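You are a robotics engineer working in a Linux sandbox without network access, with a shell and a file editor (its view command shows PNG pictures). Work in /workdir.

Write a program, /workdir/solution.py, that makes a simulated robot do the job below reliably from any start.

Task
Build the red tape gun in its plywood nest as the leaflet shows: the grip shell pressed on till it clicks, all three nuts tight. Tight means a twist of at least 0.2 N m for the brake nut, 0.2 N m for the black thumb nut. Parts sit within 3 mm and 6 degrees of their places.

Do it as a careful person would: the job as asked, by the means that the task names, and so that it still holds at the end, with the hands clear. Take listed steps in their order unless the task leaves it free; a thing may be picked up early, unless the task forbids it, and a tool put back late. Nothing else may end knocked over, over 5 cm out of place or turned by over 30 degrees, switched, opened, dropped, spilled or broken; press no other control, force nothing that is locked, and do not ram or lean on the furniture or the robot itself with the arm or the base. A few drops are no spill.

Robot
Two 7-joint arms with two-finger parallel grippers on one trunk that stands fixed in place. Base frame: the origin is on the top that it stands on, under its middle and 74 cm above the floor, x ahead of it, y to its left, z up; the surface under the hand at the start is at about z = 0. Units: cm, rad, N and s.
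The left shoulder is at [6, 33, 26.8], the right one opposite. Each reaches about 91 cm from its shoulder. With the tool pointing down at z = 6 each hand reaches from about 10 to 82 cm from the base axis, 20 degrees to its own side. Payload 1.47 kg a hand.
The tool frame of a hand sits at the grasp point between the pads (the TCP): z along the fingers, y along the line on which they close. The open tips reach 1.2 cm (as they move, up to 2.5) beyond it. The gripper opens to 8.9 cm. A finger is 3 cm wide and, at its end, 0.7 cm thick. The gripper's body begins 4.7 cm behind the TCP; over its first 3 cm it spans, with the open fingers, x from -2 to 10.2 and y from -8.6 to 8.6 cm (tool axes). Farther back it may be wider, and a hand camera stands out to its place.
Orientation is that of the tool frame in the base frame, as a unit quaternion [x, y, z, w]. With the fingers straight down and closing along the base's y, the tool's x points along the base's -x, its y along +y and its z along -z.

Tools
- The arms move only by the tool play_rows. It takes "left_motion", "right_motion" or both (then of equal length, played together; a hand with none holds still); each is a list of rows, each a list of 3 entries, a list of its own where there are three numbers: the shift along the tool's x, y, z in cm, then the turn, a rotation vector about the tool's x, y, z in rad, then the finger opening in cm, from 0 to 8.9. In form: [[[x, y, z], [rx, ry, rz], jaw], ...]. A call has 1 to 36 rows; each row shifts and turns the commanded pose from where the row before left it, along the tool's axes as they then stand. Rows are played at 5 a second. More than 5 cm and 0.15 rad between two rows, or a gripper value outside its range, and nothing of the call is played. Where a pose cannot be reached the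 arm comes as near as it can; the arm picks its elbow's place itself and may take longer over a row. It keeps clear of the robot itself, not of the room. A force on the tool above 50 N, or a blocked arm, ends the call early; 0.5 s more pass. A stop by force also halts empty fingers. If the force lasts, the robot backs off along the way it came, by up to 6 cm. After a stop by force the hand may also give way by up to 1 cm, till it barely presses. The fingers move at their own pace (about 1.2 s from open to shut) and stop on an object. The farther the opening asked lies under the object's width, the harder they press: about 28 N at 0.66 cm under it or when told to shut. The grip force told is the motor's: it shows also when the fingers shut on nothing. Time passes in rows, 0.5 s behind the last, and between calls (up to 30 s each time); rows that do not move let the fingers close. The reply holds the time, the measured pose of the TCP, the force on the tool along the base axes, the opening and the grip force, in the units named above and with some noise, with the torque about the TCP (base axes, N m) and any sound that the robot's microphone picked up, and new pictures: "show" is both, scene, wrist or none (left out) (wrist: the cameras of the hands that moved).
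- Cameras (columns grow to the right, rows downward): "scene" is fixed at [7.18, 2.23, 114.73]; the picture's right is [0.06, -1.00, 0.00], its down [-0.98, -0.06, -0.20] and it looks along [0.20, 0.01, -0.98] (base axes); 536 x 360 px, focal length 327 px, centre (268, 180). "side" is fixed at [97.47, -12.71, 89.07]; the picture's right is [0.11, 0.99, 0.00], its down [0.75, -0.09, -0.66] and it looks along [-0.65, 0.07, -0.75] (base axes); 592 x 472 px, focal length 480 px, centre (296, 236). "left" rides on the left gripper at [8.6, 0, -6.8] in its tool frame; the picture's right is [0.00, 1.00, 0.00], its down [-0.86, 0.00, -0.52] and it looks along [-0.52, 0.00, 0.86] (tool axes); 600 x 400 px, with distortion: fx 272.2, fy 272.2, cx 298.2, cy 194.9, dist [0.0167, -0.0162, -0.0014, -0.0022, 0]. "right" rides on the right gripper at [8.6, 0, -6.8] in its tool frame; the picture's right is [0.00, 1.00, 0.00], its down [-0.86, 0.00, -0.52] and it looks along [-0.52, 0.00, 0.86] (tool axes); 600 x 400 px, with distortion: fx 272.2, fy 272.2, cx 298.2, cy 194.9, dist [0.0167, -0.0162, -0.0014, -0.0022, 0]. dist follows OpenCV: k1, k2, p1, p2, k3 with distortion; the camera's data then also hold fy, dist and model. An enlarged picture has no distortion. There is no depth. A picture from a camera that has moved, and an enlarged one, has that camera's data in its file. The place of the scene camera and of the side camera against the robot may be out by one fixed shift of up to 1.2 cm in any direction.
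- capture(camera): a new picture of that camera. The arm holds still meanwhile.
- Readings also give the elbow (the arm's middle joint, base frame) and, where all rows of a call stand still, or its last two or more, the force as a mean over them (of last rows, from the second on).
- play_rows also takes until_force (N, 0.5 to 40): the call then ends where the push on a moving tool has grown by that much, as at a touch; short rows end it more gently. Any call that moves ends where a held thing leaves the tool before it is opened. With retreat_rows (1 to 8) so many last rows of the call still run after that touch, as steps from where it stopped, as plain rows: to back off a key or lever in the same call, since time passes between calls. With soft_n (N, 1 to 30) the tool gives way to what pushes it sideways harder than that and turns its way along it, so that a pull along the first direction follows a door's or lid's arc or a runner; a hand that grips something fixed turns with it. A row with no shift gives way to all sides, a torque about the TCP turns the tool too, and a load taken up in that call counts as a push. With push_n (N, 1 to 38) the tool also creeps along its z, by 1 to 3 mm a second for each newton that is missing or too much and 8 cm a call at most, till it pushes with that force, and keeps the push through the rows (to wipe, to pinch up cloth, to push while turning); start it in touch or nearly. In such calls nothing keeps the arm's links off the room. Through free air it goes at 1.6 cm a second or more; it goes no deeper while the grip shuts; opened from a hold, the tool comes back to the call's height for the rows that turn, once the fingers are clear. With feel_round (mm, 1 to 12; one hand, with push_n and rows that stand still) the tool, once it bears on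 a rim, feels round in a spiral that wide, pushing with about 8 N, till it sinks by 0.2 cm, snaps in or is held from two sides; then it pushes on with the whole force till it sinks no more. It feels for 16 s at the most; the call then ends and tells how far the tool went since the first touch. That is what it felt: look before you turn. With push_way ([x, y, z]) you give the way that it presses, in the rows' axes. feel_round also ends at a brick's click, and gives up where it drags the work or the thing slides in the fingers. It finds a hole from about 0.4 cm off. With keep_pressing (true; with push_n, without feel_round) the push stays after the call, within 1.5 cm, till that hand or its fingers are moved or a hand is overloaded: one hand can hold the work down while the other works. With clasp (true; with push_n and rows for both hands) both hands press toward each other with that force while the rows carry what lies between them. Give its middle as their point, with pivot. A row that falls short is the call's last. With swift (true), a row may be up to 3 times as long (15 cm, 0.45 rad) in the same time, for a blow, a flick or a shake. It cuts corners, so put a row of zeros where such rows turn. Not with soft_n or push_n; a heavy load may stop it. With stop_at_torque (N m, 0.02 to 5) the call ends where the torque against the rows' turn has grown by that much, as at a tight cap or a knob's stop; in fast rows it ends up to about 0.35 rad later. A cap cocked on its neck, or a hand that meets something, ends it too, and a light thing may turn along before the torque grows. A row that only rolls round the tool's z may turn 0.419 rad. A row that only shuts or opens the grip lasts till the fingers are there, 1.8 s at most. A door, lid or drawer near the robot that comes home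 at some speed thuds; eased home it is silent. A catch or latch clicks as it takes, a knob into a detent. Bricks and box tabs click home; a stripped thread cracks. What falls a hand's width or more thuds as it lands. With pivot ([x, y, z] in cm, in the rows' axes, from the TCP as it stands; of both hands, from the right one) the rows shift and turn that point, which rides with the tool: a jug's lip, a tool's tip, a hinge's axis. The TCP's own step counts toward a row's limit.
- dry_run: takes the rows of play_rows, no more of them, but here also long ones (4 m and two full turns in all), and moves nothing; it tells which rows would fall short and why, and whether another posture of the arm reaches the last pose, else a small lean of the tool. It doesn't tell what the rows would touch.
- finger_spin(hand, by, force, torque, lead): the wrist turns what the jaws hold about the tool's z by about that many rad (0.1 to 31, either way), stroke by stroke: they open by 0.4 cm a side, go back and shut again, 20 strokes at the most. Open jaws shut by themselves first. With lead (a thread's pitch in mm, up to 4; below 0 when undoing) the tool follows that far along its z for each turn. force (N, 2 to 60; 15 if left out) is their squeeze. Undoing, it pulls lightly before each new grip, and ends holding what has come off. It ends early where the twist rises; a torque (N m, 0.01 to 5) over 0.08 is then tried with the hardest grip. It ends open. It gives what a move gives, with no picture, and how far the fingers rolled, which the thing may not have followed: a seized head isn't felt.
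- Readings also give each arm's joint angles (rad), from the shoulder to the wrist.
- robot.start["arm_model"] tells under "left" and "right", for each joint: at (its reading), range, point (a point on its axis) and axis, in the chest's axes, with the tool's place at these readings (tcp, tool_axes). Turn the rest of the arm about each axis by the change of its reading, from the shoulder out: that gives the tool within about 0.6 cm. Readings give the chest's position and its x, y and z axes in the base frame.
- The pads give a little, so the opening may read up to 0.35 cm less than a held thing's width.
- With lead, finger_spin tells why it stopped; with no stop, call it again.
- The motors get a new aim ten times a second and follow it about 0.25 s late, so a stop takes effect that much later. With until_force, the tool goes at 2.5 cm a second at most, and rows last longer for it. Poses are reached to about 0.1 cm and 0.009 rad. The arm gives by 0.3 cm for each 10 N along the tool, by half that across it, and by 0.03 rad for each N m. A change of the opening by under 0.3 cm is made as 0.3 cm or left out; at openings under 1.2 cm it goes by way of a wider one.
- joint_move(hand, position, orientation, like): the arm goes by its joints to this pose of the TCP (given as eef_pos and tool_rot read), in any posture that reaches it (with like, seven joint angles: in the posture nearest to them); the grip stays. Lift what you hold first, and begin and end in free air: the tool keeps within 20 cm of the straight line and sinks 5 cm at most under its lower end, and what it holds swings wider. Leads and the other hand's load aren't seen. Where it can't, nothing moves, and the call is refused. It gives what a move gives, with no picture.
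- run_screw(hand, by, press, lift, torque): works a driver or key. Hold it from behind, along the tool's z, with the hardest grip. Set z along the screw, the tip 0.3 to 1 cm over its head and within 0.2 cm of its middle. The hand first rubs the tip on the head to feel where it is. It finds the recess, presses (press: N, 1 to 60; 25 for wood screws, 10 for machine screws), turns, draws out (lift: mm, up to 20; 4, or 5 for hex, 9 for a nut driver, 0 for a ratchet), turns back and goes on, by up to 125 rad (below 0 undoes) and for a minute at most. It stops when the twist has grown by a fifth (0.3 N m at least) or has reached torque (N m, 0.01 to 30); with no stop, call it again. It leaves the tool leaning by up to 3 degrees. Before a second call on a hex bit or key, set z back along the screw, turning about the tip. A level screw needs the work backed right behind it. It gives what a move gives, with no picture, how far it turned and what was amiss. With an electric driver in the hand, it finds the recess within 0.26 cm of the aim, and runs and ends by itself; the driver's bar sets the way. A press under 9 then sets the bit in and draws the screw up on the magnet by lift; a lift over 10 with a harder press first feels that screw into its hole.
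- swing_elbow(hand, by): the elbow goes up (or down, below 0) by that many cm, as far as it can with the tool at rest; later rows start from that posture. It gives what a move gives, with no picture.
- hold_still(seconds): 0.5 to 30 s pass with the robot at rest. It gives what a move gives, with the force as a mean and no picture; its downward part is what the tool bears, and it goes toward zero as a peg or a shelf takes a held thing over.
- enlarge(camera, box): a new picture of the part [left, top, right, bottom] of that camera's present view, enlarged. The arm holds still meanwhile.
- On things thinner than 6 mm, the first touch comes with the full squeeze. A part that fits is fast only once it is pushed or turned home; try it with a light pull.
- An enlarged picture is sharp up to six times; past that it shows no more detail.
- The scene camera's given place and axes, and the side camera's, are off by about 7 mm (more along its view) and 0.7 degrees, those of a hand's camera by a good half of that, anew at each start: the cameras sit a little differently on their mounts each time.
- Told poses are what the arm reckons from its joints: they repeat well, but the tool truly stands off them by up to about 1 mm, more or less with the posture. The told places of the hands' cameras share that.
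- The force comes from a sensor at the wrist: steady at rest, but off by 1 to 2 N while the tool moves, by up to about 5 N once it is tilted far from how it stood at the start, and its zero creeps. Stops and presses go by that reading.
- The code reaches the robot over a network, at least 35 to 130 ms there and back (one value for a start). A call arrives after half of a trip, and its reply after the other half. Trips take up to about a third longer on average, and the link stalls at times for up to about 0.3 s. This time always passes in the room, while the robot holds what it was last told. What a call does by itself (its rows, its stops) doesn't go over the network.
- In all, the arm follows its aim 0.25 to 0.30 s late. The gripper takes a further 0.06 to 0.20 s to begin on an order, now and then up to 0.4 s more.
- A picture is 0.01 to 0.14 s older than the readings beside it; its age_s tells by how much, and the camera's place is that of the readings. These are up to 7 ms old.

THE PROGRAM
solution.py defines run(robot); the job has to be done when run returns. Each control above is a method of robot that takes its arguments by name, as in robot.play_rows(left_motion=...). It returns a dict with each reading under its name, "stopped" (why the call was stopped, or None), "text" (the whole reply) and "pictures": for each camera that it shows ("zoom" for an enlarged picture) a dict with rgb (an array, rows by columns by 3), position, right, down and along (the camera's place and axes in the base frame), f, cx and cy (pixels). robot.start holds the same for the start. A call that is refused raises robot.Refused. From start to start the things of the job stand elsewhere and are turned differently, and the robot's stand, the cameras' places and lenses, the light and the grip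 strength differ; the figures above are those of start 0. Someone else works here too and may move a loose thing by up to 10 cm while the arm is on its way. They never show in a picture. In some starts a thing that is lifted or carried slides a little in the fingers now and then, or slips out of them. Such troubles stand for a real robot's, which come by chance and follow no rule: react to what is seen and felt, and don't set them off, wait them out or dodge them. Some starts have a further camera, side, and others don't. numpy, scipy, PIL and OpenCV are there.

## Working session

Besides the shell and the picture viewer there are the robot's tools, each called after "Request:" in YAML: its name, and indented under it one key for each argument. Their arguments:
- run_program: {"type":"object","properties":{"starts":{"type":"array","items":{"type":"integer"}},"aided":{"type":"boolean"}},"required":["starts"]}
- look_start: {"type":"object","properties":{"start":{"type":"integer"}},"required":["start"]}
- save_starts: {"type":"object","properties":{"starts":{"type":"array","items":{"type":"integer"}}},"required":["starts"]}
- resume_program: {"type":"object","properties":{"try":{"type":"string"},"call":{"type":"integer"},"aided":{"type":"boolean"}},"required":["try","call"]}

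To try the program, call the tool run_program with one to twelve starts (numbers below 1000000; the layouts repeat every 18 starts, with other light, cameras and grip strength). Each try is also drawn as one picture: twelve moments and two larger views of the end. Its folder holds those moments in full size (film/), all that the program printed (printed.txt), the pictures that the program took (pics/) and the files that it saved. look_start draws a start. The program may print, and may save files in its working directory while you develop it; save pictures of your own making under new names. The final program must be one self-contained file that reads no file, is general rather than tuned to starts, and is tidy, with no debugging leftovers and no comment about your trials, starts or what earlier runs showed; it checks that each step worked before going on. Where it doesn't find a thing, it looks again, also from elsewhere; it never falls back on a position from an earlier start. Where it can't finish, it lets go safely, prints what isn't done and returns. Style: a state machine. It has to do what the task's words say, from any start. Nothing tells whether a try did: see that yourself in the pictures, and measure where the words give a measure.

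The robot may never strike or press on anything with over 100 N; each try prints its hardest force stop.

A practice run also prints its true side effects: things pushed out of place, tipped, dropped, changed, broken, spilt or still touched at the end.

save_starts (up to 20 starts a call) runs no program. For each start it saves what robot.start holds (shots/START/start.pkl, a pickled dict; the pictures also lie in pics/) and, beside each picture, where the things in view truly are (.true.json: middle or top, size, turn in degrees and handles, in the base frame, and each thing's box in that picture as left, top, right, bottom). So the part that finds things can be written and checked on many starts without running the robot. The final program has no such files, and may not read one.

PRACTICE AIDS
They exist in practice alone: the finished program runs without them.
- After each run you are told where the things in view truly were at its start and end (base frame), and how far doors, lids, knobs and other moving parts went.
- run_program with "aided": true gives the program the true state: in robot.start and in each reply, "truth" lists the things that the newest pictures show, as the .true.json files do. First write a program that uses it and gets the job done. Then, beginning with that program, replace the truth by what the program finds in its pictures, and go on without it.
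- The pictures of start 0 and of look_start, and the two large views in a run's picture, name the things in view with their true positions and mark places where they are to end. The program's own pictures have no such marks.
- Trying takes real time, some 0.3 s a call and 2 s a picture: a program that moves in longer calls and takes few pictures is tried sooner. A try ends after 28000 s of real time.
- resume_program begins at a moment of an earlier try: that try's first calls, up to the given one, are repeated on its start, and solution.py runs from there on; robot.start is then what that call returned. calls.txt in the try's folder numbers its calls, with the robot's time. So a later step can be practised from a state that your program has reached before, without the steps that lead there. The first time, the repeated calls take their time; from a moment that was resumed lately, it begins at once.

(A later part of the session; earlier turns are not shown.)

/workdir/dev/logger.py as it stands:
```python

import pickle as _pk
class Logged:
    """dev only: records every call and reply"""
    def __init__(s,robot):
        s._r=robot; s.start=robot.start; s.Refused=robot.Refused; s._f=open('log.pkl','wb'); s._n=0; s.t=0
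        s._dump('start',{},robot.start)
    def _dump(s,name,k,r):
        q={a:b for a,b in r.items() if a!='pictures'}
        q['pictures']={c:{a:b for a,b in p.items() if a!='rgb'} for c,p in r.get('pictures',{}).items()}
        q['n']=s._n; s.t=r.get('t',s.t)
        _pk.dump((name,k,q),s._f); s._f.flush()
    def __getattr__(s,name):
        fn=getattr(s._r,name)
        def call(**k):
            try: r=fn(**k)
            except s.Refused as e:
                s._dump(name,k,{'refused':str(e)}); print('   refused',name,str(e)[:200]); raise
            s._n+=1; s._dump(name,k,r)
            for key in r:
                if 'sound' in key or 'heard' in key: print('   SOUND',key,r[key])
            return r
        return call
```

```bash
cd /workdir; cat dev/src/40_arm.py dev/src/50_bench.py
```

```text
# ---------------------------------------------------------------- the arms

OPEN = 8.9
CAMERA_MOUNT = shift(8.66, 0.0, -6.77) @ turn(y=-0.5436) @ turn(z=math.pi / 2)
ROWS_PER_CALL = 36
WIND_OFFSET = 0.25
SHOULDER_HEIGHT, UPPER_ARM, FOREARM, WRIST_OFFSET, WRIST_SPAN = 26.8, 29.8, 35.1, 7.6, 24.5
FOREARM_CRANK, LEAST_BEND = 0.22, 0.25


class Trouble(Exception):
    """Something did not go as planned; the text says what."""


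def fingertip(opening):
    """How far the tips reach beyond the TCP."""
    return float(np.interp(opening, (0.0, 2.6, 3.6, 5.0, 7.0, OPEN), (2.5, 2.52, 2.46, 2.31, 1.89, 1.23)))


@functools.lru_cache(maxsize=None)
def gripper(opening, with_camera=True):
    """The gripper at this opening, in the tool's axes."""
    tip, half, shape = fingertip(opening), opening / 2, Shape()
    finger = ((1.5, 0.0, 0.7, 4.0, 0.0), (0.9, 0.7, 1.25, 4.0, 0.85), (1.5, 0.1, 1.5, 5.2, 3.8),
              (1.1, 0.5, 4.15, 10.0, 5.2))
    for side, (wide, inner, outer, back, front) in itertools.product((-1, 1), finger):
        outline = rectangle(-wide, wide, *sorted((side * (half + inner), side * (half + outer))))
        shape.block(outline, tip - back, tip - front)
    shape.block(rectangle(-2.4, 2.4, -5.0, 5.0), -8.0, -4.4)
    if with_camera:
        shape.block(rectangle(2.0, 11.5, -2.3, 2.3), -12.0, -5.6).block(rectangle(-5.6, 4.0, -5.0, 5.0), -17.0, -7.8)
    return Kind("gripper", shape)


def pointing_down(position, toward):
    """The tool pose with the fingers straight down and the camera on the side of the heading toward."""
    return shift(*position) @ turn(z=toward) @ turn(x=math.pi)


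def backed_off(tool, by):
    """The tool's pose drawn up as steeply as the pads can slide off what lies between them."""
    return shift(*(by * unit(UP - tool[2, 1] * tool[:3, 1]))) @ tool


class Arm:
    """One arm with its gripper and its camera."""

    def __init__(self, robot, hand):
        self.robot, self.hand = robot, hand
        self.side = 1 if hand == "left" else -1
        self.shoulder = np.array([6.0, 33.0 * self.side])
        self.lens = robot.start["pictures"][hand]
        self.mount = CAMERA_MOUNT
        self.calibrated = False
        self.jaw = OPEN
        self.load, self.hold = None, None
        self.heard, self.ways_back = "", []
        self.read(robot.start)

    def read(self, reply):
        rotation = Rotation.from_quat(reply[f"{self.hand}_tool_rot"]).as_matrix()
        self.tool = self.aim = pose(rotation, reply[f"{self.hand}_eef_pos"])
        self.heard += str(reply.get("heard", ""))
        self.width = reply[f"{self.hand}_gripper_width"]
        self.force = np.array(reply[f"{self.hand}_force"])
        *_, roll, bend, self.wrist_joint = reply[f"{self.hand}_joint angles"]
        self.is_flipped = abs(roll) > math.pi / 2 and bend < 0.0
        self.wind_offset = WIND_OFFSET + math.pi * self.is_flipped
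        self.elbow_height = reply[f"{self.hand}_elbow"][2]
        if self.load:
            self.load.where = self.tool @ self.hold
        return reply

    def polar(self, tool):
        """A pose as radius and bearing from the shoulder, height, and the angle of the last joint."""
        x, y = tool[:2, 3] - self.shoulder
        bearing = math.atan2(y, x)
        wind = wrap(self.side * (heading(tool) - bearing) + self.wind_offset)
        return np.array([math.hypot(x, y), bearing, tool[2, 3], wind])

    def discomfort(self, tool):
        """How far a pose has the wrist from where it suits the arm: 0 there, and 1 at about the limit of its reach."""
        wrist = place(tool, (0.0, 0.0, -WRIST_SPAN))
        span = np.linalg.norm(wrist - (*self.shoulder, SHOULDER_HEIGHT))
        from_other = np.linalg.norm(wrist[:2] - self.shoulder * [1, -1])
        return max(0.0, (25.0 - span) / 5.0, (span - 64.0) / 7.0, (22.0 - from_other) / 3.5)

    def bend(self, tool):
        """About the angle of the sixth joint: where that goes through zero, the wrist may flip over."""
        wrist = place(tool, (0.0, 0.0, -WRIST_SPAN)) - (*self.shoulder, SHOULDER_HEIGHT)
        slope = math.atan2(tool[2, 2], tool[:2, 2] @ unit(wrist[:2]))
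        out, up = np.linalg.norm(wrist[:2]) + WRIST_OFFSET * math.sin(slope), wrist[2] - WRIST_OFFSET * math.cos(slope)
        span = max(FOREARM - UPPER_ARM, math.hypot(out, up))
        cosine = (FOREARM ** 2 + span ** 2 - UPPER_ARM ** 2) / (2 * FOREARM * span)
        return math.atan2(up, out) - math.acos(min(1.0, cosine)) - FOREARM_CRANK - slope

    def eased(self, tool):
        """The pose with only as much of its tilt as leaves the wrist bent."""
        tools = [blend(tool, pointing_down(tool[:3, 3], heading(tool)), share) for share in np.linspace(0, 1, 6)]
        return next((tool for tool in tools if self.bend(tool) > LEAST_BEND), tools[-1])

    def arc(self, target, height, inside=None):
        """Waypoints up to height, round the shoulder (by way of the radius inside) and down to target."""
        start, end = self.polar(self.tool), self.polar(target)
        start[3] = self.wrist_joint + wrap(start[3] - self.wrist_joint)
        start[2], end[2] = max(start[2], height), max(end[2], height)
        tilts = [turn(z=-heading(tool)) @ pose(tool[:3, :3]) for tool in (self.tool, target)]
        count = math.ceil(max(1.0, abs(end[1] - start[1]) / 0.3, abs(end[3] - start[3]) / 0.8, 5 * bool(inside)))
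        waypoints = []
        for share in np.linspace(0, 1, count + 1):
            radius, bearing, z, wind = start + share * (end - start)
            if inside and 0 < share < 1:
                radius = inside
            position = self.shoulder + radius * np.array([math.cos(bearing), math.sin(bearing)])
            yaw = bearing + self.side * (wind - self.wind_offset)
            waypoints.append(shift(*position, z) @ turn(z=yaw) @ blend(*tilts, share))
        return [waypoints[0], *map(self.eased, waypoints), waypoints[-1], target]

    def rows(self, poses):
        return [[place(inverse(a), b[:3, 3]).tolist(), rotation_between(a, b).tolist(), self.jaw]
                for a, b in zip([self.aim] + poses, poses)]

    def reaches(self, waypoints):
        """Whether a dry run, in rows as fine as one call takes, gets through the waypoints."""
        paths = (in_steps([self.aim] + waypoints, 4.5 * scale, 0.14 * scale) for scale in (1.0, 1.5, 2.2, 3.3, 5.0))
        poses = next((path for path in paths if len(path) <= ROWS_PER_CALL), waypoints)
        try:
            reply = self.robot.dry_run(**{f"{self.hand}_motion": self.rows(poses)})
        except self.robot.Refused:
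            return False
        return not any("fall short" in key for key in reply)

    def play(self, poses, **options):
        """One row to each pose; gives why the call ended early, if it did.

        Rows are relative to the arm's aim, which is not told. It is kept here, and drawn toward the measured
        pose while nothing pushes the hand off it.
        """
        rows = {f"{self.hand}_motion": self.rows(poses)}
        reply = self.read(self.robot.play_rows(**rows, show="none", **options))
        stopped = reply["stopped"] or next((f"{key}: {reply[key]}" for key in reply if "out of reach" in key), None)
        if not stopped and np.linalg.norm(self.force) > 3.0:
            self.aim = poses[-1]
        elif not stopped and distance(self.tool, poses[-1]) < 0.2:
            self.aim = blend(poses[-1], self.tool, 0.3)
        return stopped

    def follow(self, waypoints, step=4.0, **options):
        """Move through the waypoints by at most step a row; gives why the move ended early, if it did."""
        poses = in_steps([self.aim] + waypoints, step, 0.14)
        poses += poses[-1:]
        for first in range(0, len(poses), ROWS_PER_CALL):
            stopped = self.play(poses[first:first + ROWS_PER_CALL], **options)
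            if stopped:
                return stopped
        return None

    def move(self, waypoints, step=4.0):
        """Follow waypoints on which nothing is expected to be in the way."""
        stopped = self.follow(waypoints, step)
        if stopped:
            raise Trouble(f"the {self.hand} arm was stopped on its way: {stopped}")

    def feel_for_hole(self, width):
        """Press the held part down lightly and feel round, width (mm) wide, till it sinks."""
        self.play([self.aim] * 2, push_n=5.0, feel_round=width, push_way=(-self.tool[2, :3]).tolist())
        self.aim = self.tool

    def rise(self, height):
        self.move([backed_off(self.tool, height)], step=1.5)

    def raise_elbow(self):
        if self.elbow_height < 54.0:
            self.read(self.robot.swing_elbow(hand=self.hand, by=56.0 - self.elbow_height))

    def unflip(self, tool):
        """Go to a pose in free air by the joints, which sets the wrist right."""
        _, bearing, _, _ = self.polar(tool)
        like = [-self.side * bearing, -0.15, 0.0, 1.8, 0.0, 1.5, wrap(self.side * (heading(tool) - bearing))]
        orientation = Rotation.from_matrix(tool[:3, :3]).as_quat().tolist()
        self.read(self.robot.joint_move(hand=self.hand, position=tool[:3, 3].tolist(), orientation=orientation,
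                                        like=like))

    def set_jaw(self, opening):
        self.jaw = float(np.clip(opening, 0.0, OPEN))
        self.play([self.aim] * 2)

    def picture(self, points):
        """An enlarged picture that takes in the points."""
        local = place(inverse(self.tool @ self.mount), points)
        pixels = [self.lens["cx"], self.lens["cy"]] + self.lens["f"] * local[:, :2] / np.maximum(local[:, 2:], 1.0)
        size = np.array(self.lens["rgb"].shape[1::-1], float)
        low, high = np.clip(pixels.min(0), 0, size), np.clip(pixels.max(0), 0, size)
        half = size / 2 * np.clip(((high - low) / size).max(), 1 / 6, 0.999)
        middle = np.clip((low + high) / 2, half, size - half)
        box = np.r_[middle - half, middle + half]
        return self.robot.enlarge(camera=self.hand, box=box.tolist())["pictures"]["zoom"]


# ---------------------------------------------------------------- the bench: known things, and moves among them

CRUISE_HEIGHT, HIGH_HEIGHT, CARRY_CLEARANCE = 18.0, 36.0, SPINDLE_TOP + 1.5
FOREARM_RADIUS, FOOT_RADIUS = 5.5, 6.4
RESTS = ((44.0, 1.2, HIGH_HEIGHT), (44.0, 0.9, HIGH_HEIGHT), (36.0, 0.6, HIGH_HEIGHT), (46.0, 1.2, 22.0))


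def robot_stand():
    """The camera pole and the feet of the arms."""
    pole = Kind("pole", Shape(1.0).block(ring((0, 0), 5.3), 0.0, 6.0).block(ring((0, 0), 2.3, 8), 6.0, 60.0))
    foot = Kind("arm foot", Shape(1.0).block(ring((0, 0), FOOT_RADIUS), 0.0, 30.0))
    return [Thing(pole, pose()), Thing(foot, shift(6.0, 33.0)), Thing(foot, shift(6.0, -33.0))]


class Bench:
    def __init__(self, robot):
        self.robot, self.arms = robot, [Arm(robot, hand) for hand in ("left", "right")]
        self.stand = robot_stand()
        self.things, self.zones = list(self.stand), []
        self.working = None

    @property
    def obstacles(self):
        return self.things + self.zones

    def clearance(self, mover, skip=()):
        """No more than the least gap between a thing and the others."""
        least, back = math.inf, inverse(mover.where)
        for thing in self.obstacles:
            apart = np.linalg.norm(thing.centre - mover.centre) - thing.kind.radius - mover.kind.radius
            if thing not in skip and apart < 2.0:
                relative, own, other = back @ thing.where, mover.kind.shape, thing.kind.shape
                least = min(least, own.gap(place(relative, other.skin)).min(),
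                            other.gap(place(inverse(relative), own.corners)).min())
        return least

    def room(self, arm, tool, opening, skip=()):
        """The least gap between the things and the hand or the forearm, with the tool at this pose."""
        inward = unit(np.r_[arm.shoulder - tool[:2, 3], 0.0])
        wrist = place(tool, (0.0, 0.0, -WRIST_SPAN))
        joints = np.array([place(tool, (0.0, 0.0, -19.0))] + [wrist + span * inward for span in (0, 7, 14)])
        forearm = min((thing.kind.shape.gap(place(inverse(thing.where), joints)).min()
                       for thing in self.obstacles if thing not in self.stand), default=math.inf)
        hand = Thing(gripper(round(opening, 1)), tool)
        return min(forearm - FOREARM_RADIUS, hand.corners[:, 2].min(), self.clearance(hand, (arm.load, *skip)))

    def is_free(self, arm, waypoints):
        for tool in in_steps(waypoints, 3.0, 0.3):
            if self.room(arm, tool, arm.jaw) < 1.0:
                return False
            if arm.load and self.clearance(Thing(arm.load.kind, tool @ arm.hold), (arm.load,)) < 0.8:
                return False
        return True

    def route(self, arm, target, then=()):
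        """Waypoints to target that keep clear of everything and from where the poses then are in reach."""
        ways = [(CRUISE_HEIGHT, None), (CRUISE_HEIGHT, 30.0), (CRUISE_HEIGHT, 42.0), (HIGH_HEIGHT, None)]
        if arm.load:
            ways.insert(0, (CARRY_CLEARANCE + arm.tool[2, 3] - arm.load.corners[:, 2].min(), None))
        for height, inside in ways:
            waypoints = arm.arc(target, height, inside)
            if self.is_free(arm, waypoints[:-1]) and arm.reaches(waypoints + list(then)):
                return waypoints
        return None

    def travel(self, arm, target, then=()):
        """Go to target if there is a way, and from there to the poses then."""
        self.call_on(arm)
        if arm.is_flipped and not arm.load:
            with contextlib.suppress(Trouble, self.robot.Refused):
                self.park(arm)
        waypoints = self.route(arm, target, then)
        if waypoints is None:
            return False
        arm.ways_back = [*arm.ways_back[-3:], waypoints[-2::-1]]
        stopped = arm.follow(waypoints, step=3.0 if arm.load else 4.5)
        if stopped and "out of reach" not in stopped:
            raise Trouble(f"the {arm.hand} arm was stopped on its way: {stopped}")
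        if stopped:
            self.step_out(arm)
        return not stopped

    def park(self, arm):
        """Take an arm high up and out to its own side, if need be by first going back the way it came."""
        for radius, bearing, height in RESTS:
            bearing *= arm.side
            position = arm.shoulder + radius * np.array([math.cos(bearing), math.sin(bearing)])
            rest = pointing_down((*position, height), bearing - 1.6 * arm.side)
            waypoints = self.route(arm, rest)
            if waypoints and not arm.follow(waypoints, step=4.5):
                arm.ways_back = []
                if arm.is_flipped:
                    arm.unflip(shift(z=HIGH_HEIGHT - height) @ rest)
                return arm.raise_elbow()
        if not arm.ways_back:
            raise Trouble(f"the {arm.hand} arm found no way to its rest")
        arm.follow([shift(z=max(0.0, CRUISE_HEIGHT - tool[2, 3])) @ tool for tool in arm.ways_back.pop()])
        return self.park(arm)

    def step_out(self, arm):
        """Take a hand that is close to one of the shoulders away from it, at its present height."""
        for foot in self.stand[1:]:
            away = (arm.tool[:3, 3] - foot.centre) * [1, 1, 0]
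            tool = shift(*(6.0 * unit(away))) @ arm.tool
            if np.linalg.norm(away) < 23.0 and self.is_free(arm, [arm.tool, tool]):
                arm.follow([tool], step=1.5)

    def call_on(self, arm):
        """Make room for an arm to work."""
        if self.working is not arm:
            self.park(next(other for other in self.arms if other is not arm))
            self.working = arm

    def by_nearness(self, *points):
        """The arms, the one first that has the points in easier reach."""
        def effort(arm):
            radii = [np.linalg.norm(point[:2] - arm.shoulder) for point in points]
            return max(max(radius - 45.0, 2 * (30.0 - radius)) for radius in radii) - 6.0 * (arm is self.working)
        return sorted(self.arms, key=effort)

    def view(self, arm, points):
        """A view of the points from where the arm is."""
        hand = Thing(gripper(round(arm.width, 1), with_camera=False), arm.tool)
        return View(arm.picture(points), arm.tool @ arm.mount, hand, self.things)

    def look(self, arm, points, height, toward, best_slant=0.38):
        """A view of the points from about the heading toward, with the TCP height above them, or None."""
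        middle, options = points.mean(0), []
        marks = np.vstack([points, middle]) + 2.5 * UP
        others = [thing for thing in self.things if thing.kind.radius > 12.0 and thing.kind is not FRAME]
        for slant, aside in itertools.product((0.38, 0.52, 0.66), np.arange(-6, 6) * FULL_TURN / 12):
            way = np.array([math.cos(toward + aside), math.sin(toward + aside), 0.0])
            offset = (height - arm.mount[2, 3]) * math.tan(slant) - arm.mount[0, 3]
            tool = pointing_down(middle + height * UP + offset * way, toward + aside)
            radius, bearing, _, wind = arm.polar(tool)
            hidden = 1.0 - in_sight(marks, place(tool, arm.mount[:3, 3]), others).mean()
            is_crowded = np.linalg.norm(tool[:2, 3] - arm.shoulder * [1, -1]) < 20.0
            if 14.0 < radius < 76.0 and abs(bearing) < 2.1 and abs(wind) < 2.9 and not is_crowded:
                stretch = max(0.0, 24.0 - radius, radius - 66.0) / 5
                options.append((abs(aside) + 3 * abs(slant - best_slant) + 3 * hidden + stretch, tool))
        options = (tool for _, tool in sorted(options, key=lambda option: option[0])
                   if self.room(arm, tool, arm.jaw) > 1.5)
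        for tool in itertools.islice(options, 5):
            if self.travel(arm, tool):
                return self.view(arm, points)
        return None

    def look_with_either(self, points, height, toward, best_slant=0.38):
        for arm in self.by_nearness(points.mean(0)):
            view = self.look(arm, points, height, toward, best_slant)
            if view:
                return [view]
        return []

    def free_spots(self, arms, area, radius, near):
        """Spots on the table with room for a thing of this radius, the handiest for all these arms first."""
        xs, ys = (np.arange(low, high, 3.0) for low, high in zip(*area))
        spots = np.array([(x, y, 0.5) for x in xs for y in ys])
        gaps = np.min([thing.kind.shape.gap(place(inverse(thing.where), spots)) for thing in self.obstacles], axis=0)
        costs = np.max([np.abs(np.linalg.norm(spots[:, :2] - arm.shoulder, axis=1) - 42.0) for arm in arms], axis=0)
        costs += 0.3 * np.linalg.norm(spots - near, axis=1) - 2.0 * np.minimum(gaps, radius + 7.0)
        return [spots[index] * [1, 1, 0] for index in np.argsort(costs) if gaps[index] > radius + 2.0]
```

```bash
cd /workdir; cat dev/src/55_grasp.py dev/src/60_finder.py
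```

```text
# ---------------------------------------------------------------- where the hand takes a part, and where it lets go

SLOPES = ((0.0,), (0.3, -0.3), (0.8, -0.8), (0.6, -0.6), (1.0, -1.0))
STEEPEST = 1.02
RELEASE_PLAY = 0.7
THIN_MARGIN = -0.1
MOST_DROP, MOST_DROP_ON_TABLE = 2.4, 0.5
STANDS, RIGHTS_ITSELF, LIES_ON_SIDE, LIES_ANYHOW = range(4)
HAND_ATTITUDES = np.array([(turn(x=roll) @ turn(y=pitch) @ UPSIDE_DOWN)[:3, :3] for roll in np.linspace(-0.8, 0.8, 17)
                           for pitch in np.linspace(-1.01, 1.01, 35)])


@dataclass
class Pick:
    """A grip, tilted about the pads' line and set aside along their width; hold is the part's pose in the tool."""
    grip: Grip
    tilt: float
    aside: float
    tool: np.ndarray
    hold: np.ndarray

    @property
    def opening(self):
        return min(OPEN, self.grip.width + self.grip.play)

    @property
    def overlap(self):
        """How long a stretch of the part both pads bear on; a staggered grip twists it off their rims."""
        line = np.outer(np.arange(*self.grip.bearing, 0.02), UP)
        points = place(self.hold @ self.grip.axes, [line + (side * self.grip.stagger, 0, 0) for side in (-0.5, 0.5)])
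        behind_tips = fingertip(self.grip.width) - points[..., 2]
        from_rim = np.min([1.5 - np.abs(points[..., 0]), behind_tips, 3.7 - behind_tips], axis=0)
        return 0.02 * (from_rim > 0.1 + 0.4 * abs(self.grip.stagger)).sum(1).min()


@dataclass
class Landing:
    """A part's pose at rest, and how far above it the fingers have to let go."""
    where: np.ndarray
    drop: float


def grasp_of(grip, tilt=0.0, aside=0.0):
    """The tool's pose in the part's axes."""
    return grip.axes @ turn(y=tilt) @ shift(aside, 0.0, grip.depth - fingertip(grip.width))


def is_likely_in_reach(arm, tool):
    """Whether the arm can be expected to take a pose; it keeps off its feet as if the fingers were wide open."""
    if math.pi - lean(tool) > STEEPEST or abs(arm.polar(tool)[3]) > 2.85 or arm.discomfort(tool) > 1.0:
        return False
    hand = place(tool, gripper(OPEN).shape.skin)[:, :2]
    return all(np.linalg.norm(hand - arm.shoulder * [1, side], axis=1).min() > FOOT_RADIUS + 0.3 for side in (1, -1))


def least_lift(bench, arm, tool, opening, margin, most, skip=()):
    """How far the hand has to stay above this pose to keep the margin there and on its way up, or None."""
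    lift = 0.0
    while lift <= most:
        short = margin - bench.room(arm, backed_off(tool, lift), opening, skip)
        if short <= 0.0:
            above = (bench.room(arm, backed_off(tool, lift + rise), opening, skip) for rise in (1.0, 2.5, 5.0, 9.0))
            return lift if all(room >= margin for room in above) else None
        lift += max(0.04, short)
    return None


def strain(bench, arm, tool, opening, skip=()):
    """What speaks against a pose of the hand: a wound-up or straight wrist, a hard reach, and things close by."""
    tight = 0.6 - min(0.6, bench.room(arm, backed_off(tool, 0.6), opening, skip))
    wrist = 0.15 * arm.polar(tool)[3] ** 2 + 4.0 * max(0.0, LEAST_BEND - arm.bend(tool))
    return wrist + 3.5 * arm.discomfort(tool) + 6.0 * tight


def plan_pick(bench, arm, part, where, grip, tilt, aside, caution=1.0):
    """The pick of a part at where that is as deep as the things round it allow; None if that is too shallow.

    A part that is thin or lies on its side needs the tips right down on what it lies on.
    """
    tool = where @ grasp_of(grip, tilt, aside)
    pick = Pick(grip, tilt, aside, tool, inverse(tool) @ where)
    if not is_likely_in_reach(arm, backed_off(tool, 1.0)):
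        return None
    margin = THIN_MARGIN if np.ptp(grip.bearing) < THIN else 0.12 * caution
    most = part.corners[:, 2].max() - Thing(gripper(round(grip.width, 1)), tool).corners[:, 2].min()
    for opening, skip in ((pick.opening, ()), (grip.width, (part,))):
        lift = least_lift(bench, arm, pick.tool, opening, margin, most, skip)
        if lift is None:
            return None
        pick.tool, most = backed_off(pick.tool, lift), most - lift
    pick.hold = inverse(pick.tool) @ where
    if margin > 0.0 and abs(where[2, 2]) < 0.5 and pick.overlap < 1.2:
        pick.tool = backed_off(pick.tool, -min(margin + 0.04, distance(pick.tool, tool)))
        pick.hold = inverse(pick.tool) @ where
    return pick if pick.overlap >= caution * min(0.5, 0.5 * np.ptp(grip.bearing)) else None


def picks(bench, arm, part, slopes):
    """The ways in which the arm might take a part with the fingers at one of these slopes, the best first."""
    kind, options = part.kind, []
    poses = [part.where]
    if not kind.period and 0.05 < lean(part.where) < 3.0:
        poses = [part.where @ turn(z=math.atan2(part.where[2, 1], part.where[2, 0]))]
    if kind.two_way:
        poses.append(kind.turned_over(poses[0]))
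        poses = [where for where in poses if lean(where) < 2.2]
    for where, grip in itertools.product(poses, kind.grips):
        ups = (where @ grip.axes)[2, :3]
        if abs(ups[1]) > 0.55 or ups[2] > grip.most_upward:
            continue
        for slope, share in itertools.product(slopes, (0.0, 0.5, -0.5, 1.0, -1.0) if grip.slack else (0.0,)):
            pick = plan_pick(bench, arm, part, where, grip, math.atan2(-ups[0], -ups[2]) + slope, share * grip.slack)
            if pick:
                cost = strain(bench, arm, pick.tool, pick.opening, (part,)) + 0.3 * grip.width + 3 * abs(ups[1])
                cost += 2.0 * abs(grip.stagger)
                cost += 1.5 * abs(pick.aside) + 0.3 * np.linalg.norm((grip.axes[:3, 3] - kind.middle)[:2])
                options.append((cost - 2.0 * min(1.5, pick.overlap), pick))
    return [pick for _, pick in sorted(options, key=lambda option: option[0])]


def landings(bench, arm, part, grip, hold, rests, most_drop):
    """The rests in which the arm might leave a part that it holds in this way, the best first."""
    opening, options = min(OPEN, grip.width + RELEASE_PLAY), []
    for where in rests:
        tool = where @ inverse(hold)
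        if is_likely_in_reach(arm, tool):
            drop = least_lift(bench, arm, tool, opening, 0.17, most_drop, (part,))
            if drop is not None:
                cost = drop + strain(bench, arm, backed_off(tool, drop), opening, (part,))
                options.append((cost, Landing(where, drop)))
    return [landing for _, landing in sorted(options, key=lambda option: option[0])]


def turned_alike(kind, where):
    """The poses that look like this one."""
    period = kind.period if kind.period > 1.0 else FULL_TURN / 24
    return [where @ turn(z=angle) for angle in np.arange(0.0, FULL_TURN - 0.01, period)]


def table_rest(kind, grip, hold):
    """The best way to leave a part that is held in this way on the table: its grade, and the pose at the origin.

    The guide can be stood up only from the side on which it has its tail in the air.
    """
    attitudes = np.array([np.eye(3), *(HAND_ATTITUDES @ hold[:3, :3])])
    ups = attitudes[:, 2]
    leans = np.arccos(np.clip(ups[:, 2], -1.0, 1.0))
    further = unit(ups * [1, 1, 0]) * np.sin(leans + 0.4)[:, None] + np.outer(np.cos(leans + 0.4), UP)
    heights, further_heights = (((kind.middle - kind.shape.corners) @ way.T).max(0) for way in (ups, further))
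    hand = Thing(gripper(round(min(OPEN, grip.width + RELEASE_PLAY), 1)), inverse(hold))
    drops = np.maximum(0.0, 0.2 - heights - ((hand.corners - kind.middle) @ ups.T).min(0))
    is_on_side = (np.abs(leans - math.pi / 2) < 0.3) & ((ups @ (0.3, 0.95, 0.0) < 0.0) | (kind is not GUIDE))
    grades = np.select([leans < 0.01, (leans < 1.25) & (further_heights > heights), is_on_side],
                       [STANDS, RIGHTS_ITSELF, LIES_ON_SIDE], LIES_ANYHOW)
    is_awkward = (drops > MOST_DROP_ON_TABLE) | (-ups @ hold[2, :3] < math.cos(STEEPEST))
    best = np.argmin(100 * is_awkward + 20 * grades + heights + drops)
    return grades[best], kind.resting(attitudes[best])


def ledge_rests(bench, part, rest, ledge, outline, top):
    """The poses along the rim of a board in which a lying blade has one end out over the edge."""
    for a, b in zip(outline, np.roll(outline, -1, 0)):
        edge = ledge.where @ shift(*a, top) @ turn(z=math.atan2(a[0] - b[0], b[1] - a[1]))
        for along in np.arange(3.0, np.linalg.norm(b - a) - 2.9, 2.5):
            where = edge @ shift(-1.9, along) @ turn(z=math.pi * (part.kind is GUIDE) - heading(rest)) @ rest
            if bench.clearance(Thing(part.kind, shift(z=0.6) @ where), (part,)) > 0.4:
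                yield where


def can_be_stood_up(bench, kind, where):
    """Whether one pick would do to get a part from this pose on to its foot."""
    return any(table_rest(kind, pick.grip, pick.hold)[0] == STANDS and arm.bend(pick.tool) > 0.0
               for arm in bench.arms for pick in picks(bench, arm, Thing(kind, where), SLOPES[2]))


# ---------------------------------------------------------------- finding things on the bench

IN_POCKET = (0.1, 0.1, 0.02, 0.002, 0.002, 0.008)
BEYOND_DOUBT, SURE, PASSABLE, LIKELY = 0.66, 0.55, 0.4, 0.22
DECKS = {BOARD: BOARD_TOP, NEST: NEST_TOP, PLATE: 0.3}
SEARCH_ORDER = (PLATE, ROLL, HUB, WIPER, PAD, BRAKE_NUT, WASHER, *THUMB_NUTS, SHELL, *SLEEVES, ROLLER, GUIDE, SPRING)
STRAY = 9.0


def patch(centre, half_x, half_y):
    return at_height(rectangle(-half_x, half_x, -half_y, half_y) + centre[:2], 0.0)


def showing(views, point):
    return [view for view in views if view.contains(view.project(point), 10)]


class Finder:
    def __init__(self, bench):
        self.bench = bench
        self.frame = self.nest = self.board = None
        self.loose, self.rounds = [], 0

    @property
    def area(self):
        """Two corners of the part of the table that belongs to this job."""
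        middle = self.frame.centre[1]
        return (-6.0, middle - SIDEWAYS), (70.0, middle + SIDEWAYS)

    def add(self, kind, where):
        self.bench.things.append(Thing(kind, where))
        return self.bench.things[-1]

    def find_frame(self, attempt):
        for middle, toward in ((10.0, math.pi), (-25.0, math.pi), (45.0, math.pi), (10.0, 0.0)):
            views = self.bench.look_with_either(patch(np.array([32.0, middle]), 18.0, 42.0), 42.0,
                                                toward + 0.6 * attempt)
            trials = []
            for seed in seeds_for(FRAME, views, ((0.0, -80.0), (70.0, 80.0)), 5):
                _, where = best_pose(FRAME, shift(-5.5, -1.5), views, seed, 4.0, 0.5)
                trials.append(fit(FRAME, where, views, (1, 1, 0.02, 0.002, 0.002, 0.05), (0.5, 0.3, 0.2, 0.12)))
            where, score = max(trials, key=lambda trial: trial[1], default=(None, 0.0))
            if score > 0.38:
                self.frame, self.nest = self.add(FRAME, where), self.add(NEST, where)
                self.bench.zones.append(Thing(NEXT_BENCH, shift(*self.frame.centre[:2])))
                return
        raise Trouble("the red frame was not found")

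    def follow_frame(self, views):
        """Keep up with the frame as it slides in its pocket."""
        last = self.frame.where
        where, score = fit(FRAME, shift(*last[:2, 3]) @ turn(z=heading(last)), views, IN_POCKET, (0.12, 0.07, 0.04))
        if score > 0.2:
            self.frame.where = where

    def calibrate(self, arm, attempt):
        """Learn from the frame how the camera really sits on the hand."""
        stations = ((math.pi, 24.0, 0.38), (math.pi / 2, 26.0, 0.66), (0.0, 17.0, 0.38), (-math.pi / 2, 26.0, 0.66),
                    (math.pi, 13.0, 0.52))
        looks = (self.bench.look(arm, self.frame.corners, height, toward + 0.6 * attempt, slant)
                 for toward, height, slant in stations)
        views = list(filter(None, looks))
        if len(views) < 3:
            raise Trouble(f"the {arm.hand} camera got too few views of the frame")
        mount, where, score = calibrate(views, self.frame.where, arm.mount)
        if score < 0.4:
            raise Trouble(f"the {arm.hand} camera's views of the frame do not agree")
        arm.mount, arm.calibrated = mount, True
        self.frame.where = self.nest.where = shift(*where[:2, 3]) @ turn(z=heading(where))

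    def survey(self):
        """Views of the whole area, each spot from two sides; every further round takes other sides."""
        cells = []
        for across, (ahead, toward) in itertools.product((-32.0, 0.0, 32.0), ((8, 0.0), (32, math.pi), (56, math.pi))):
            centre = np.array([ahead, self.frame.centre[1] + across])
            outward = math.copysign(1.0, across + 1.0)
            second = {8: -outward, 32: 0.0, 56: 2.0 * outward}[ahead]
            arm = self.bench.by_nearness(np.maximum(centre, (20.0, -math.inf)))[0]
            cells += [(arm is not self.bench.working, arm, centre, side + 1.3 * self.rounds)
                      for side in (toward, second)]
        self.rounds += 1
        views = []
        for _, first, centre, toward in sorted(cells, key=lambda cell: cell[0]):
            arms = sorted(self.bench.arms, key=lambda arm: arm is not first)
            tries = (self.bench.look(arm, patch(centre, 13.0, 17.0), 32.0, toward) for arm in arms)
            views += itertools.islice(filter(None, tries), 1)
        return views

    def find_fixtures(self, views):
        """The leaflet and the peg board, which the arms have to keep clear of."""
        trials, rest = [], LEAFLET.resting(ON_SIDE)
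        for across in (-12.0, 0.0, 12.0):
            seed = place(self.frame.where, (30.0, 6.8 + across, 0.0))
            yaws = heading(self.frame.where) + np.arange(-0.3, 0.31, 0.04)
            _, where = best_pose(LEAFLET, rest, views, seed, 8.0, 0.7, yaws)
            trials.append(fit(LEAFLET, where, views, (1, 1, 0.05, 0.01, 0.01, 0.05), (0.8, 0.5, 0.3, 0.2, 0.1)))
        leaflet, leaflet_score = max(trials, key=lambda trial: trial[1])
        if leaflet_score < 0.4:
            raise Trouble("the leaflet was not found")
        leaflet = self.add(LEAFLET, leaflet)
        trials = []
        for seed in seeds_for(BOARD, views, self.area, 4):
            near = [view for view in views if view.contains(view.project(seed), -50)]
            _, where = best_pose(BOARD, BOARD.resting(), near, seed, 5.0, 0.7)
            trials += [fit(BOARD, where @ turn(z=angle), near, STANDING, (0.6, 0.4, 0.2, 0.1, 0.07))
                       for angle in (0.0, math.pi)]
        board, board_score = max(trials, key=lambda trial: trial[1], default=(None, 0.0))
        if board_score < 0.4:
            self.bench.things.remove(leaflet)
            raise Trouble("the peg board was not found")
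        self.board = self.add(BOARD, board)

    def floors_at(self, kind, seed):
        """The heights at which a kind can stand near seed: on the table, on something flat or on what it comes on."""
        floors = {0.0, kind.perch}
        for thing in self.bench.things:
            top = thing.where[2, 3] + DECKS.get(thing.kind, math.inf)
            if top < SPINDLE_TOP and thing.kind.shape.gap(place(inverse(thing.where), [seed + top * UP]))[0] < 2.0:
                floors.add(round(top, 1))
        return sorted(floors)

    def is_possible(self, kind, where):
        """Whether a thing could rest so: in the area, not sunk into anything, and not up in the air."""
        thing, (low, high) = Thing(kind, where), self.area
        points = place(where, kind.shape.inside)
        gaps = [other.kind.shape.gap(place(inverse(other.where), points)) for other in self.bench.things]
        is_sunk = np.mean(np.min([*gaps, points[:, 2]], axis=0) < -0.15) > 0.15
        is_borne = min(thing.corners[:, 2].min(), self.bench.clearance(thing)) < 0.7
        is_near = np.all((thing.centre[:2] > np.add(low, (0, -STRAY))) & (thing.centre[:2] < np.add(high, STRAY)))
        return is_near and not is_sunk and (is_borne or abs(where[2, 3] - kind.perch) < 0.2)

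    def plausible(self, kind, fits, views):
        """Those of the fits that could be right, the best first; one view alone counts for less."""
        return [(score * (1.0 if len(views) > 1 else 0.75), where) for score, where in best_first(fits)
                if score > 0.0 and self.is_possible(kind, where)
                and (kind.colour.is_faint and score > BEYOND_DOUBT or has_its_colour(kind, where, views))]

    def standing(self, kind, views, seed):
        near = showing(views, seed + UP)
        fits = upright_fits(kind, near, seed, self.floors_at(kind, seed), 1.0 + 0.6 * kind.radius)
        return self.plausible(kind, fits, near)

    def tumbled(self, kind, views, centre, reach):
        near = showing(views, centre)
        return self.plausible(kind, tumbled_fits(kind, near, centre, reach), near)

    def confirm(self, kind, middle):
        """The score and the pose of a thing near middle, after a close look from several sides."""
        points, views = middle + np.vstack([np.eye(3), -np.eye(3)]) * (kind.radius + 1.5), []
        for toward in (math.pi, 1.0, -1.0):
            views += self.bench.look_with_either(points, 15.0, toward, 0.52)
        return self.identify(kind, middle, views)

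    def identify(self, kind, middle, views):
        """The best fit of a kind in any attitude; an upright one is preferred if it is nearly as good."""
        trials = self.standing(kind, views, middle * [1, 1, 0])
        for score, where in self.tumbled(kind, views, middle, [1.0 + 0.5 * kind.radius] * 3):
            trials.append((0.92 * score, shift(z=max(0.0, -Thing(kind, where).corners[:, 2].min())) @ where))
        return max(trials, key=lambda trial: trial[0], default=(0.0, None))

    def candidates(self, kind, views, area, is_disturbed):
        """Scores and poses of what might be a thing of the kind: upright, then anyhow, then anything that shows."""
        pedestals = itertools.product((-8.3, 8.3), (-5.9, 5.9)) if kind in (PAD, WASHER) else ()
        seeds, trials = seeds_for(kind, views, area, 10), []
        for spot in [place(self.board.where, (x, y, 0.0)) for x, y in pedestals] + seeds:
            trials += self.standing(kind, views, spot)[:1]
            if trials and trials[-1][0] > SURE:
                yield trials.pop()
        half = 1.5 + 0.7 * kind.radius
        boxes = [(seed + 2.2 * UP, (half, half, 2.0)) for seed in seeds[:8 if is_disturbed else 4]]
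        if is_disturbed:
            boxes[2:2] = [(place(self.frame.where, (x, y, z)), (4.5, 4.5, 2.0))
                          for x, y, z in itertools.product((1.0, 9.5), (-3.0, 5.5), (3.2, 7.2))]
        for centre, reach in boxes:
            trials += self.tumbled(kind, views, centre, reach)[:1]
            if trials and trials[-1][0] > SURE:
                yield trials.pop()
        yield from (trial for trial in best_first(trials)[:5] if trial[0] > LIKELY)
        yield from ((0.0, shift(*seed) @ kind.resting()) for seed in seeds[:2])

    def search(self, kind, views, area, is_disturbed=False):
        """The pose of one more part of a kind, or None; what is doubtful or has been disturbed gets a close look."""
        checked, best = [], (max(PASSABLE, 0.78 * kind.clarity), None)
        for score, where in self.candidates(kind, views, area, is_disturbed):
            middle = place(where, kind.middle)
            if score > SURE and lean(where) < 0.05 and not is_disturbed:
                return where
            while all(np.linalg.norm(middle - other) > 1.5 for other in checked):
                checked.append(middle)
                score, where = self.confirm(kind, middle)
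                if score > min(SURE, 1.2 * kind.clarity):
                    return where
                if score > best[0]:
                    best, middle = (score, where), place(where, kind.middle)
        return best[1]

    def missing(self):
        """The kinds of the parts that have not been found yet."""
        known = [thing.kind for thing in self.bench.things]
        return [kind for kind in SEARCH_ORDER if kind not in known]

    def add_part(self, kind, where):
        self.loose.append(self.add(kind, where))
        if kind is PLATE and where[2, 3] > 0.5:
            self.add(PLATE_REST, shift(z=-PLATE.perch) @ where)
        return self.loose[-1]

    def take_stock(self):
        """Survey the area for the fixtures and for all parts that are still missing."""
        views = self.survey()
        if not self.board:
            self.find_fixtures(views)
        for kind in self.missing():
            where = self.search(kind, views, self.area)
            if where is not None:
                self.add_part(kind, where)

    def find_again(self, part):
        """Find a part that is not where it was: round about there, or else anywhere; false if it does not show."""
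        self.bench.things.remove(part)
        try:
            views = []
            for toward in (math.pi, 1.0, -1.0):
                views += self.bench.look_with_either(patch(part.centre, 14.0, 14.0), 26.0, toward)
            where = self.search(part.kind, views, (part.centre[:2] - 15.0, part.centre[:2] + 15.0), True)
            if where is None:
                where = self.search(part.kind, self.survey(), self.area, True)
        finally:
            self.bench.things.append(part)
        if where is not None:
            part.where = where
        return where is not None
```

```bash
cd /workdir; cat dev/brief.sh; cat dev/exp/drop.py; cat dev/build.py; dev/brief.sh runs/026_start12 170 | head -150
```

```text
#!/bin/bash
# brief.sh RUN : compact story of a run
awk '/^\[[0-9]+ t=/{n=$1; sub(/\[/,"",n)} /^DROP|^TROUBLE|^SKIP|SEEK|   pick|next_part|CRASH/{print n": "$0}' $1/out.txt | sed 's/array//g; s/the held thing left the tool/LEFT/; s/arm was stopped on its way//; s/  */ /g' | cut -c1-${2:-170}

# dev only: open the jaws at a random row of the rise or the carry, once a part; skip parts that are given up
import sys as _sys
DROP={'rng':None,'done':set(),'rows':None,'steps':(), 'truth':{}}
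def install_drops(job,steps,seed=0):
    DROP['left']=dict(steps); DROP['job']=job
    DROP['rng']=np.random.default_rng(seed+int(abs(job.robot.start['left_eef_pos'][0])*1000))
    _play=Arm.play
    def play(s,poses,**o):
        if s.load and DROP['left'].get(job.done,0)>0 and NOW['state'] in('grasp','carry') and job.after_grasp==job.carry and len(poses)>3:
            rng=DROP['rng']
            if NOW['state']=='carry' or rng.random()<0.15:
                k=len(poses)-2 if NOW['state']=='grasp' else int(rng.integers(len(poses)//4,len(poses)-2))
                DROP['left'][job.done]-=1; job.troubles=4; job.approaches=0
                rows=s.rows(poses[:k+2])
                for r in rows[max(0,k-1):]: r[2]=min(8.9,s.width+1.0)
                s.read(s.robot.play_rows(**{f'{s.hand}_motion':rows},show='none'))
                s.set_jaw(0.0)
                print('DROP',s.load.kind.name,NOW['state'],k,len(poses),s.tool[:3,3].round(1))
                return 'the held thing left the tool'
        return _play(s,poses,**o)
    Arm.play=play
    _gu=Job.give_up
    def give_up(j):
        _gu(j); print('SKIPPED',j.step.kind.name)
        if j.part in j.finder.loose: j.finder.loose.remove(j.part)
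        j.done+=1; return j.choose_part
    Job.give_up=give_up
    _dump=Logged._dump
    def dump(s,name,k,r):
        for t in r.get('truth') or []:
            if isinstance(t,dict) and t.get('name','').endswith(job.step.kind.name if job.done<len(STEPS) else '?'): DROP['truth'][str(np.round(np.array(t['centre'])/3))]=t
        _dump(s,name,k,r)
    Logged._dump=dump
    _seek=Job.seek
    def seek(j):
        DROP['truth'].clear()
        try: return _seek(j)
        finally: print('   SEEK',j.step.kind.name,'believed',j.part and (j.part.centre.round(1),j.part.where[2,:3].round(2)),'truth',[(t['centre'],t['tilt']) for t in DROP['truth'].values()])
    Job.seek=seek
"""build.py -> final; build.py dev [resume=PATH.pkl] [stop=EXPR] [patch=CODE] [recover=0]"""
import sys,glob,os,base64
src=''.join(open(f).read() for f in sorted(glob.glob('/workdir/dev/src/*.py')))
if len(sys.argv)>1:
    o=dict(a.split('=',1) for a in sys.argv[2:])
    res=base64.b64encode(open(glob.glob(o['resume'])[0],'rb').read()).decode() if 'resume' in o else ''
    src+=f"\nRESUME={res!r}\nRECOVER={o.get('recover','1')}\nSTOP=lambda job,name: {o.get('stop','False')}\ndef PATCH(job): {o.get('patch','pass')}\n"
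    if 'extra' in o: src+=open(o['extra']).read()
    src+=open('/workdir/dev/logger.py').read()+'\n'+open(f'/workdir/dev/mains/{sys.argv[1]}.py').read()
compile(src,'solution.py','exec')
open('/workdir/solution.py','w').write(src); print(len(src.splitlines()),'lines')
417: pick right w=3.40 tilt=-0.00 aside=0.00 overlap=1.12 tcp=[ 58.5 -26.5 2.8] -> carry
428: DROP grip shell carry 16 32 [25.2 -9.9 17.9]
428: TROUBLE grip shell carry the right : LEFT
433: SEEK grip shell believed (([ 24.6, -16.9, 0.9]), ([-0., -0., 1.])) truth [([24.7, -16.9, 0.9], 0)]
451: pick right w=3.40 tilt=0.00 aside=0.00 overlap=1.12 tcp=[ 24.6 -16.9 2.9] -> carry
460: DROP grip shell carry 6 17 [31.1 -2.2 13.3]
460: TROUBLE grip shell carry the right : LEFT
465: SEEK grip shell believed (([24. , -8.1, 1.7]), ([-0., -1., 0.])) truth [([24.0, -8.1, 1.7], 90)]
483: pick left w=1.75 tilt=3.14 aside=0.00 overlap=2.90 tcp=[ 24.2 -10. 2.7] -> set_down
495: TROUBLE grip shell set_down there is no free spot for the grip shell
497: TROUBLE grip shell set_down there is no free spot for the grip shell
499: TROUBLE grip shell set_down there is no free spot for the grip shell
501: TROUBLE grip shell set_down there is no free spot for the grip shell
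502: SKIPPED grip shell
508: pick left w=1.10 tilt=0.00 aside=0.00 overlap=1.92 tcp=[56.5 45.5 5.4] -> carry
517: DROP tape wiper carry 15 35 [35.2 26.3 17.9]
517: TROUBLE tape wiper carry the left : LEFT
522: SEEK tape wiper believed (([33.3, 25.3, 1. ]), ([-0.09, -0.97, -0.22])) truth [([33.3, 25.4, 1.1], 103)]
558: pick left w=6.80 tilt=-0.99 aside=0.50 overlap=0.50 tcp=[33.1 24.2 2.8] -> set_down
561: pick right w=6.80 tilt=-0.99 aside=1.00 overlap=0.52 tcp=[33.1 24.6 2.8] -> set_down
578: SEEK tape wiper believed (([15.5, 13.6, 0.5]), ([-0.09, -1. , -0. ])) truth [([15.6, 13.7, 0.6], 90)]
605: pick right w=5.00 tilt=3.06 aside=0.00 overlap=1.00 tcp=[15.7 15.6 2.4] -> set_down
620: SEEK tape wiper believed (([44.4, 18.8, 1.7]), ([-0.18, -0.98, -0. ])) truth [([44.4, 18.9, 1.9], 90)]
640: pick left w=6.80 tilt=-0.77 aside=0.00 overlap=1.38 tcp=[44.7 20.3 3.2] -> set_down
655: SEEK tape wiper believed (([ 14. , -10.3, 2.5]), ([-0., -0., 1.])) truth [([14.1, -10.3, 2.5], 0)]
683: pick left w=1.10 tilt=0.00 aside=0.00 overlap=1.92 tcp=[ 12.6 -11.6 5.5] -> carry
686: SEEK tape wiper believed (([ 18.8, -12.9, 0.5]), ([-0.1 , -1. , -0.01])) truth [([18.8, -12.8, 0.6], 90)]
707: pick left w=5.00 tilt=0.10 aside=0.00 overlap=1.02 tcp=[ 17.3 -14.1 2.4] -> set_down
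726: SEEK tape wiper believed (([44.4, 18.9, 1.7]), ([-0.18, -0.98, -0.01])) truth [([44.4, 18.9, 1.9], 90)]
744: pick left w=6.80 tilt=-0.78 aside=0.00 overlap=1.36 tcp=[44.7 20.4 3.2] -> set_down
759: SEEK tape wiper believed (([ 14.1, -10.2, 2.5]), ([-0., -0., 1.])) truth [([14.1, -10.2, 2.5], 0)]
787: pick left w=1.10 tilt=0.00 aside=0.00 overlap=1.92 tcp=[ 12.6 -11.5 5.5] -> carry
796: DROP tape wiper carry 6 21 [24.3 -9.6 16.1]
796: TROUBLE tape wiper carry the left : LEFT
801: SEEK tape wiper believed (([ 5.8, -19.5, 0.5]), ([-0.09, 1. , -0. ])) truth [([5.8, -19.4, 0.3], 90)]
819: pick left w=5.00 tilt=2.75 aside=0.00 overlap=0.68 tcp=[ 7.2 -17.5 2.7] -> set_down
837: SEEK tape wiper believed (([44.4, 16.5, 1.8]), ([-0.07, 1. , 0.01])) truth [([44.3, 16.6, 1.7], 90)]
855: pick left w=6.80 tilt=-0.76 aside=0.00 overlap=1.02 tcp=[44.5 15. 3.6] -> set_down
870: SEEK tape wiper believed (([ 14. , -10.2, 2.5]), ([0., 0., 1.])) truth [([14.0, -10.0, 2.5], 0)]
897: pick left w=1.10 tilt=-0.00 aside=0.00 overlap=1.92 tcp=[15.4 -8.9 5.5] -> carry
927: [927 t=2131.8 cpu=846] next_part tape wiper
927: pick left w=4.91 tilt=-0.30 aside=0.00 overlap=2.74 tcp=[22. 35.3 4.4] -> set_down
943: pick right w=1.10 tilt=0.00 aside=0.00 overlap=1.90 tcp=[ 13.2 -10.5 5.5] -> carry
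970: DROP tape guide carry 4 17 [21.2 -3.4 16. ]
970: TROUBLE tape guide carry the right : LEFT
975: SEEK tape guide believed (([14. , -7. , 1.2]), ([-0.01, -1. , -0.01])) truth [([14.0, -6.9, 1.2], 90)]
995: pick left w=5.00 tilt=3.13 aside=0.00 overlap=1.00 tcp=[13.6 -7.2 2.3] -> set_down
1011: SEEK tape guide believed (([39.8, 44.5, 2.1]), ([ 0., -1., 0.])) truth [([39.7, 44.5, 2.2], 90)]
1029: pick left w=4.91 tilt=-0.77 aside=0.00 overlap=0.60 tcp=[41.6 45.3 4.3] -> set_down
1032: pick left w=4.91 tilt=1.27 aside=0.00 overlap=0.70 tcp=[41.1 45.3 4.4] -> set_down
1047: SEEK tape guide believed (([14.6, -9.9, 2.5]), ([-0., 0., 1.])) truth [([14.7, -9.8, 2.5], 0)]
1066: pick left w=1.10 tilt=-0.00 aside=0.00 overlap=1.92 tcp=[ 14.5 -10.7 5.5] -> carry
1075: DROP tape guide carry 9 25 [28.1 -5.3 16. ]
1075: TROUBLE tape guide carry the left : LEFT
1080: SEEK tape guide believed (([28.8, -5.1, 2.5]), ([-0., 0., 1.])) truth [([28.0, -8.7, 2.9], 89)]
1080: TROUBLE tape guide seek the tape guide was not found again
1285: SEEK tape guide believed (([-2.4, 31. , 4.7]), ([ 0.66, -0.54, 0.52])) truth [([28.0, -8.7, 2.9], 89)]
1511: TROUBLE tape guide approach no hand can take the tape guide
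1547: SEEK tape guide believed (([-2.4, 31. , 4.7]), ([ 0.66, -0.54, 0.52])) truth [([28.0, -8.7, 2.9], 89)]
1547: TROUBLE tape guide seek the tape guide was not found again
1703: SEEK tape guide believed (([-2.4, 31. , 4.7]), ([ 0.66, -0.54, 0.52])) truth [([28.0, -8.7, 2.9], 89)]
1703: TROUBLE tape guide seek the tape guide was not found again
1845: SKIPPED tape guide
1845: pick left w=2.80 tilt=-0.00 aside=0.00 overlap=1.92 tcp=[37.3 37.7 6.5] -> carry
1856: DROP rubber roller carry 12 16 [40.8 3.4 15.9]
1856: TROUBLE rubber roller carry the left : LEFT
1861: SEEK rubber roller believed (([48.1, 20.8, 1.4]), ([ 0. , 1. , -0.01])) truth [([48.0, 20.8, 1.4], 90)]
1930: pick left w=5.00 tilt=-1.57 aside=-1.00 overlap=1.80 tcp=[49.1 20.6 2.5] -> set_down
1945: SEEK rubber roller believed (([ 13.9, -10.2, 1.4]), ([0. , 1. , 0.01])) truth [([13.9, -10.1, 1.4], 90)]
1967: pick left w=2.80 tilt=-0.76 aside=0.00 overlap=1.80 tcp=[15.7 -8.4 2.9] -> set_down
1982: SEEK rubber roller believed (([17. , -7.3, 2.5]), ([-0., -0., 1.])) truth [([17.0, -7.2, 2.5], 0)]
2000: pick left w=2.80 tilt=-0.00 aside=0.00 overlap=1.92 tcp=[17. -7.3 5.5] -> carry
2029: [2029 t=4653.4 cpu=2010] next_part rubber roller
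```

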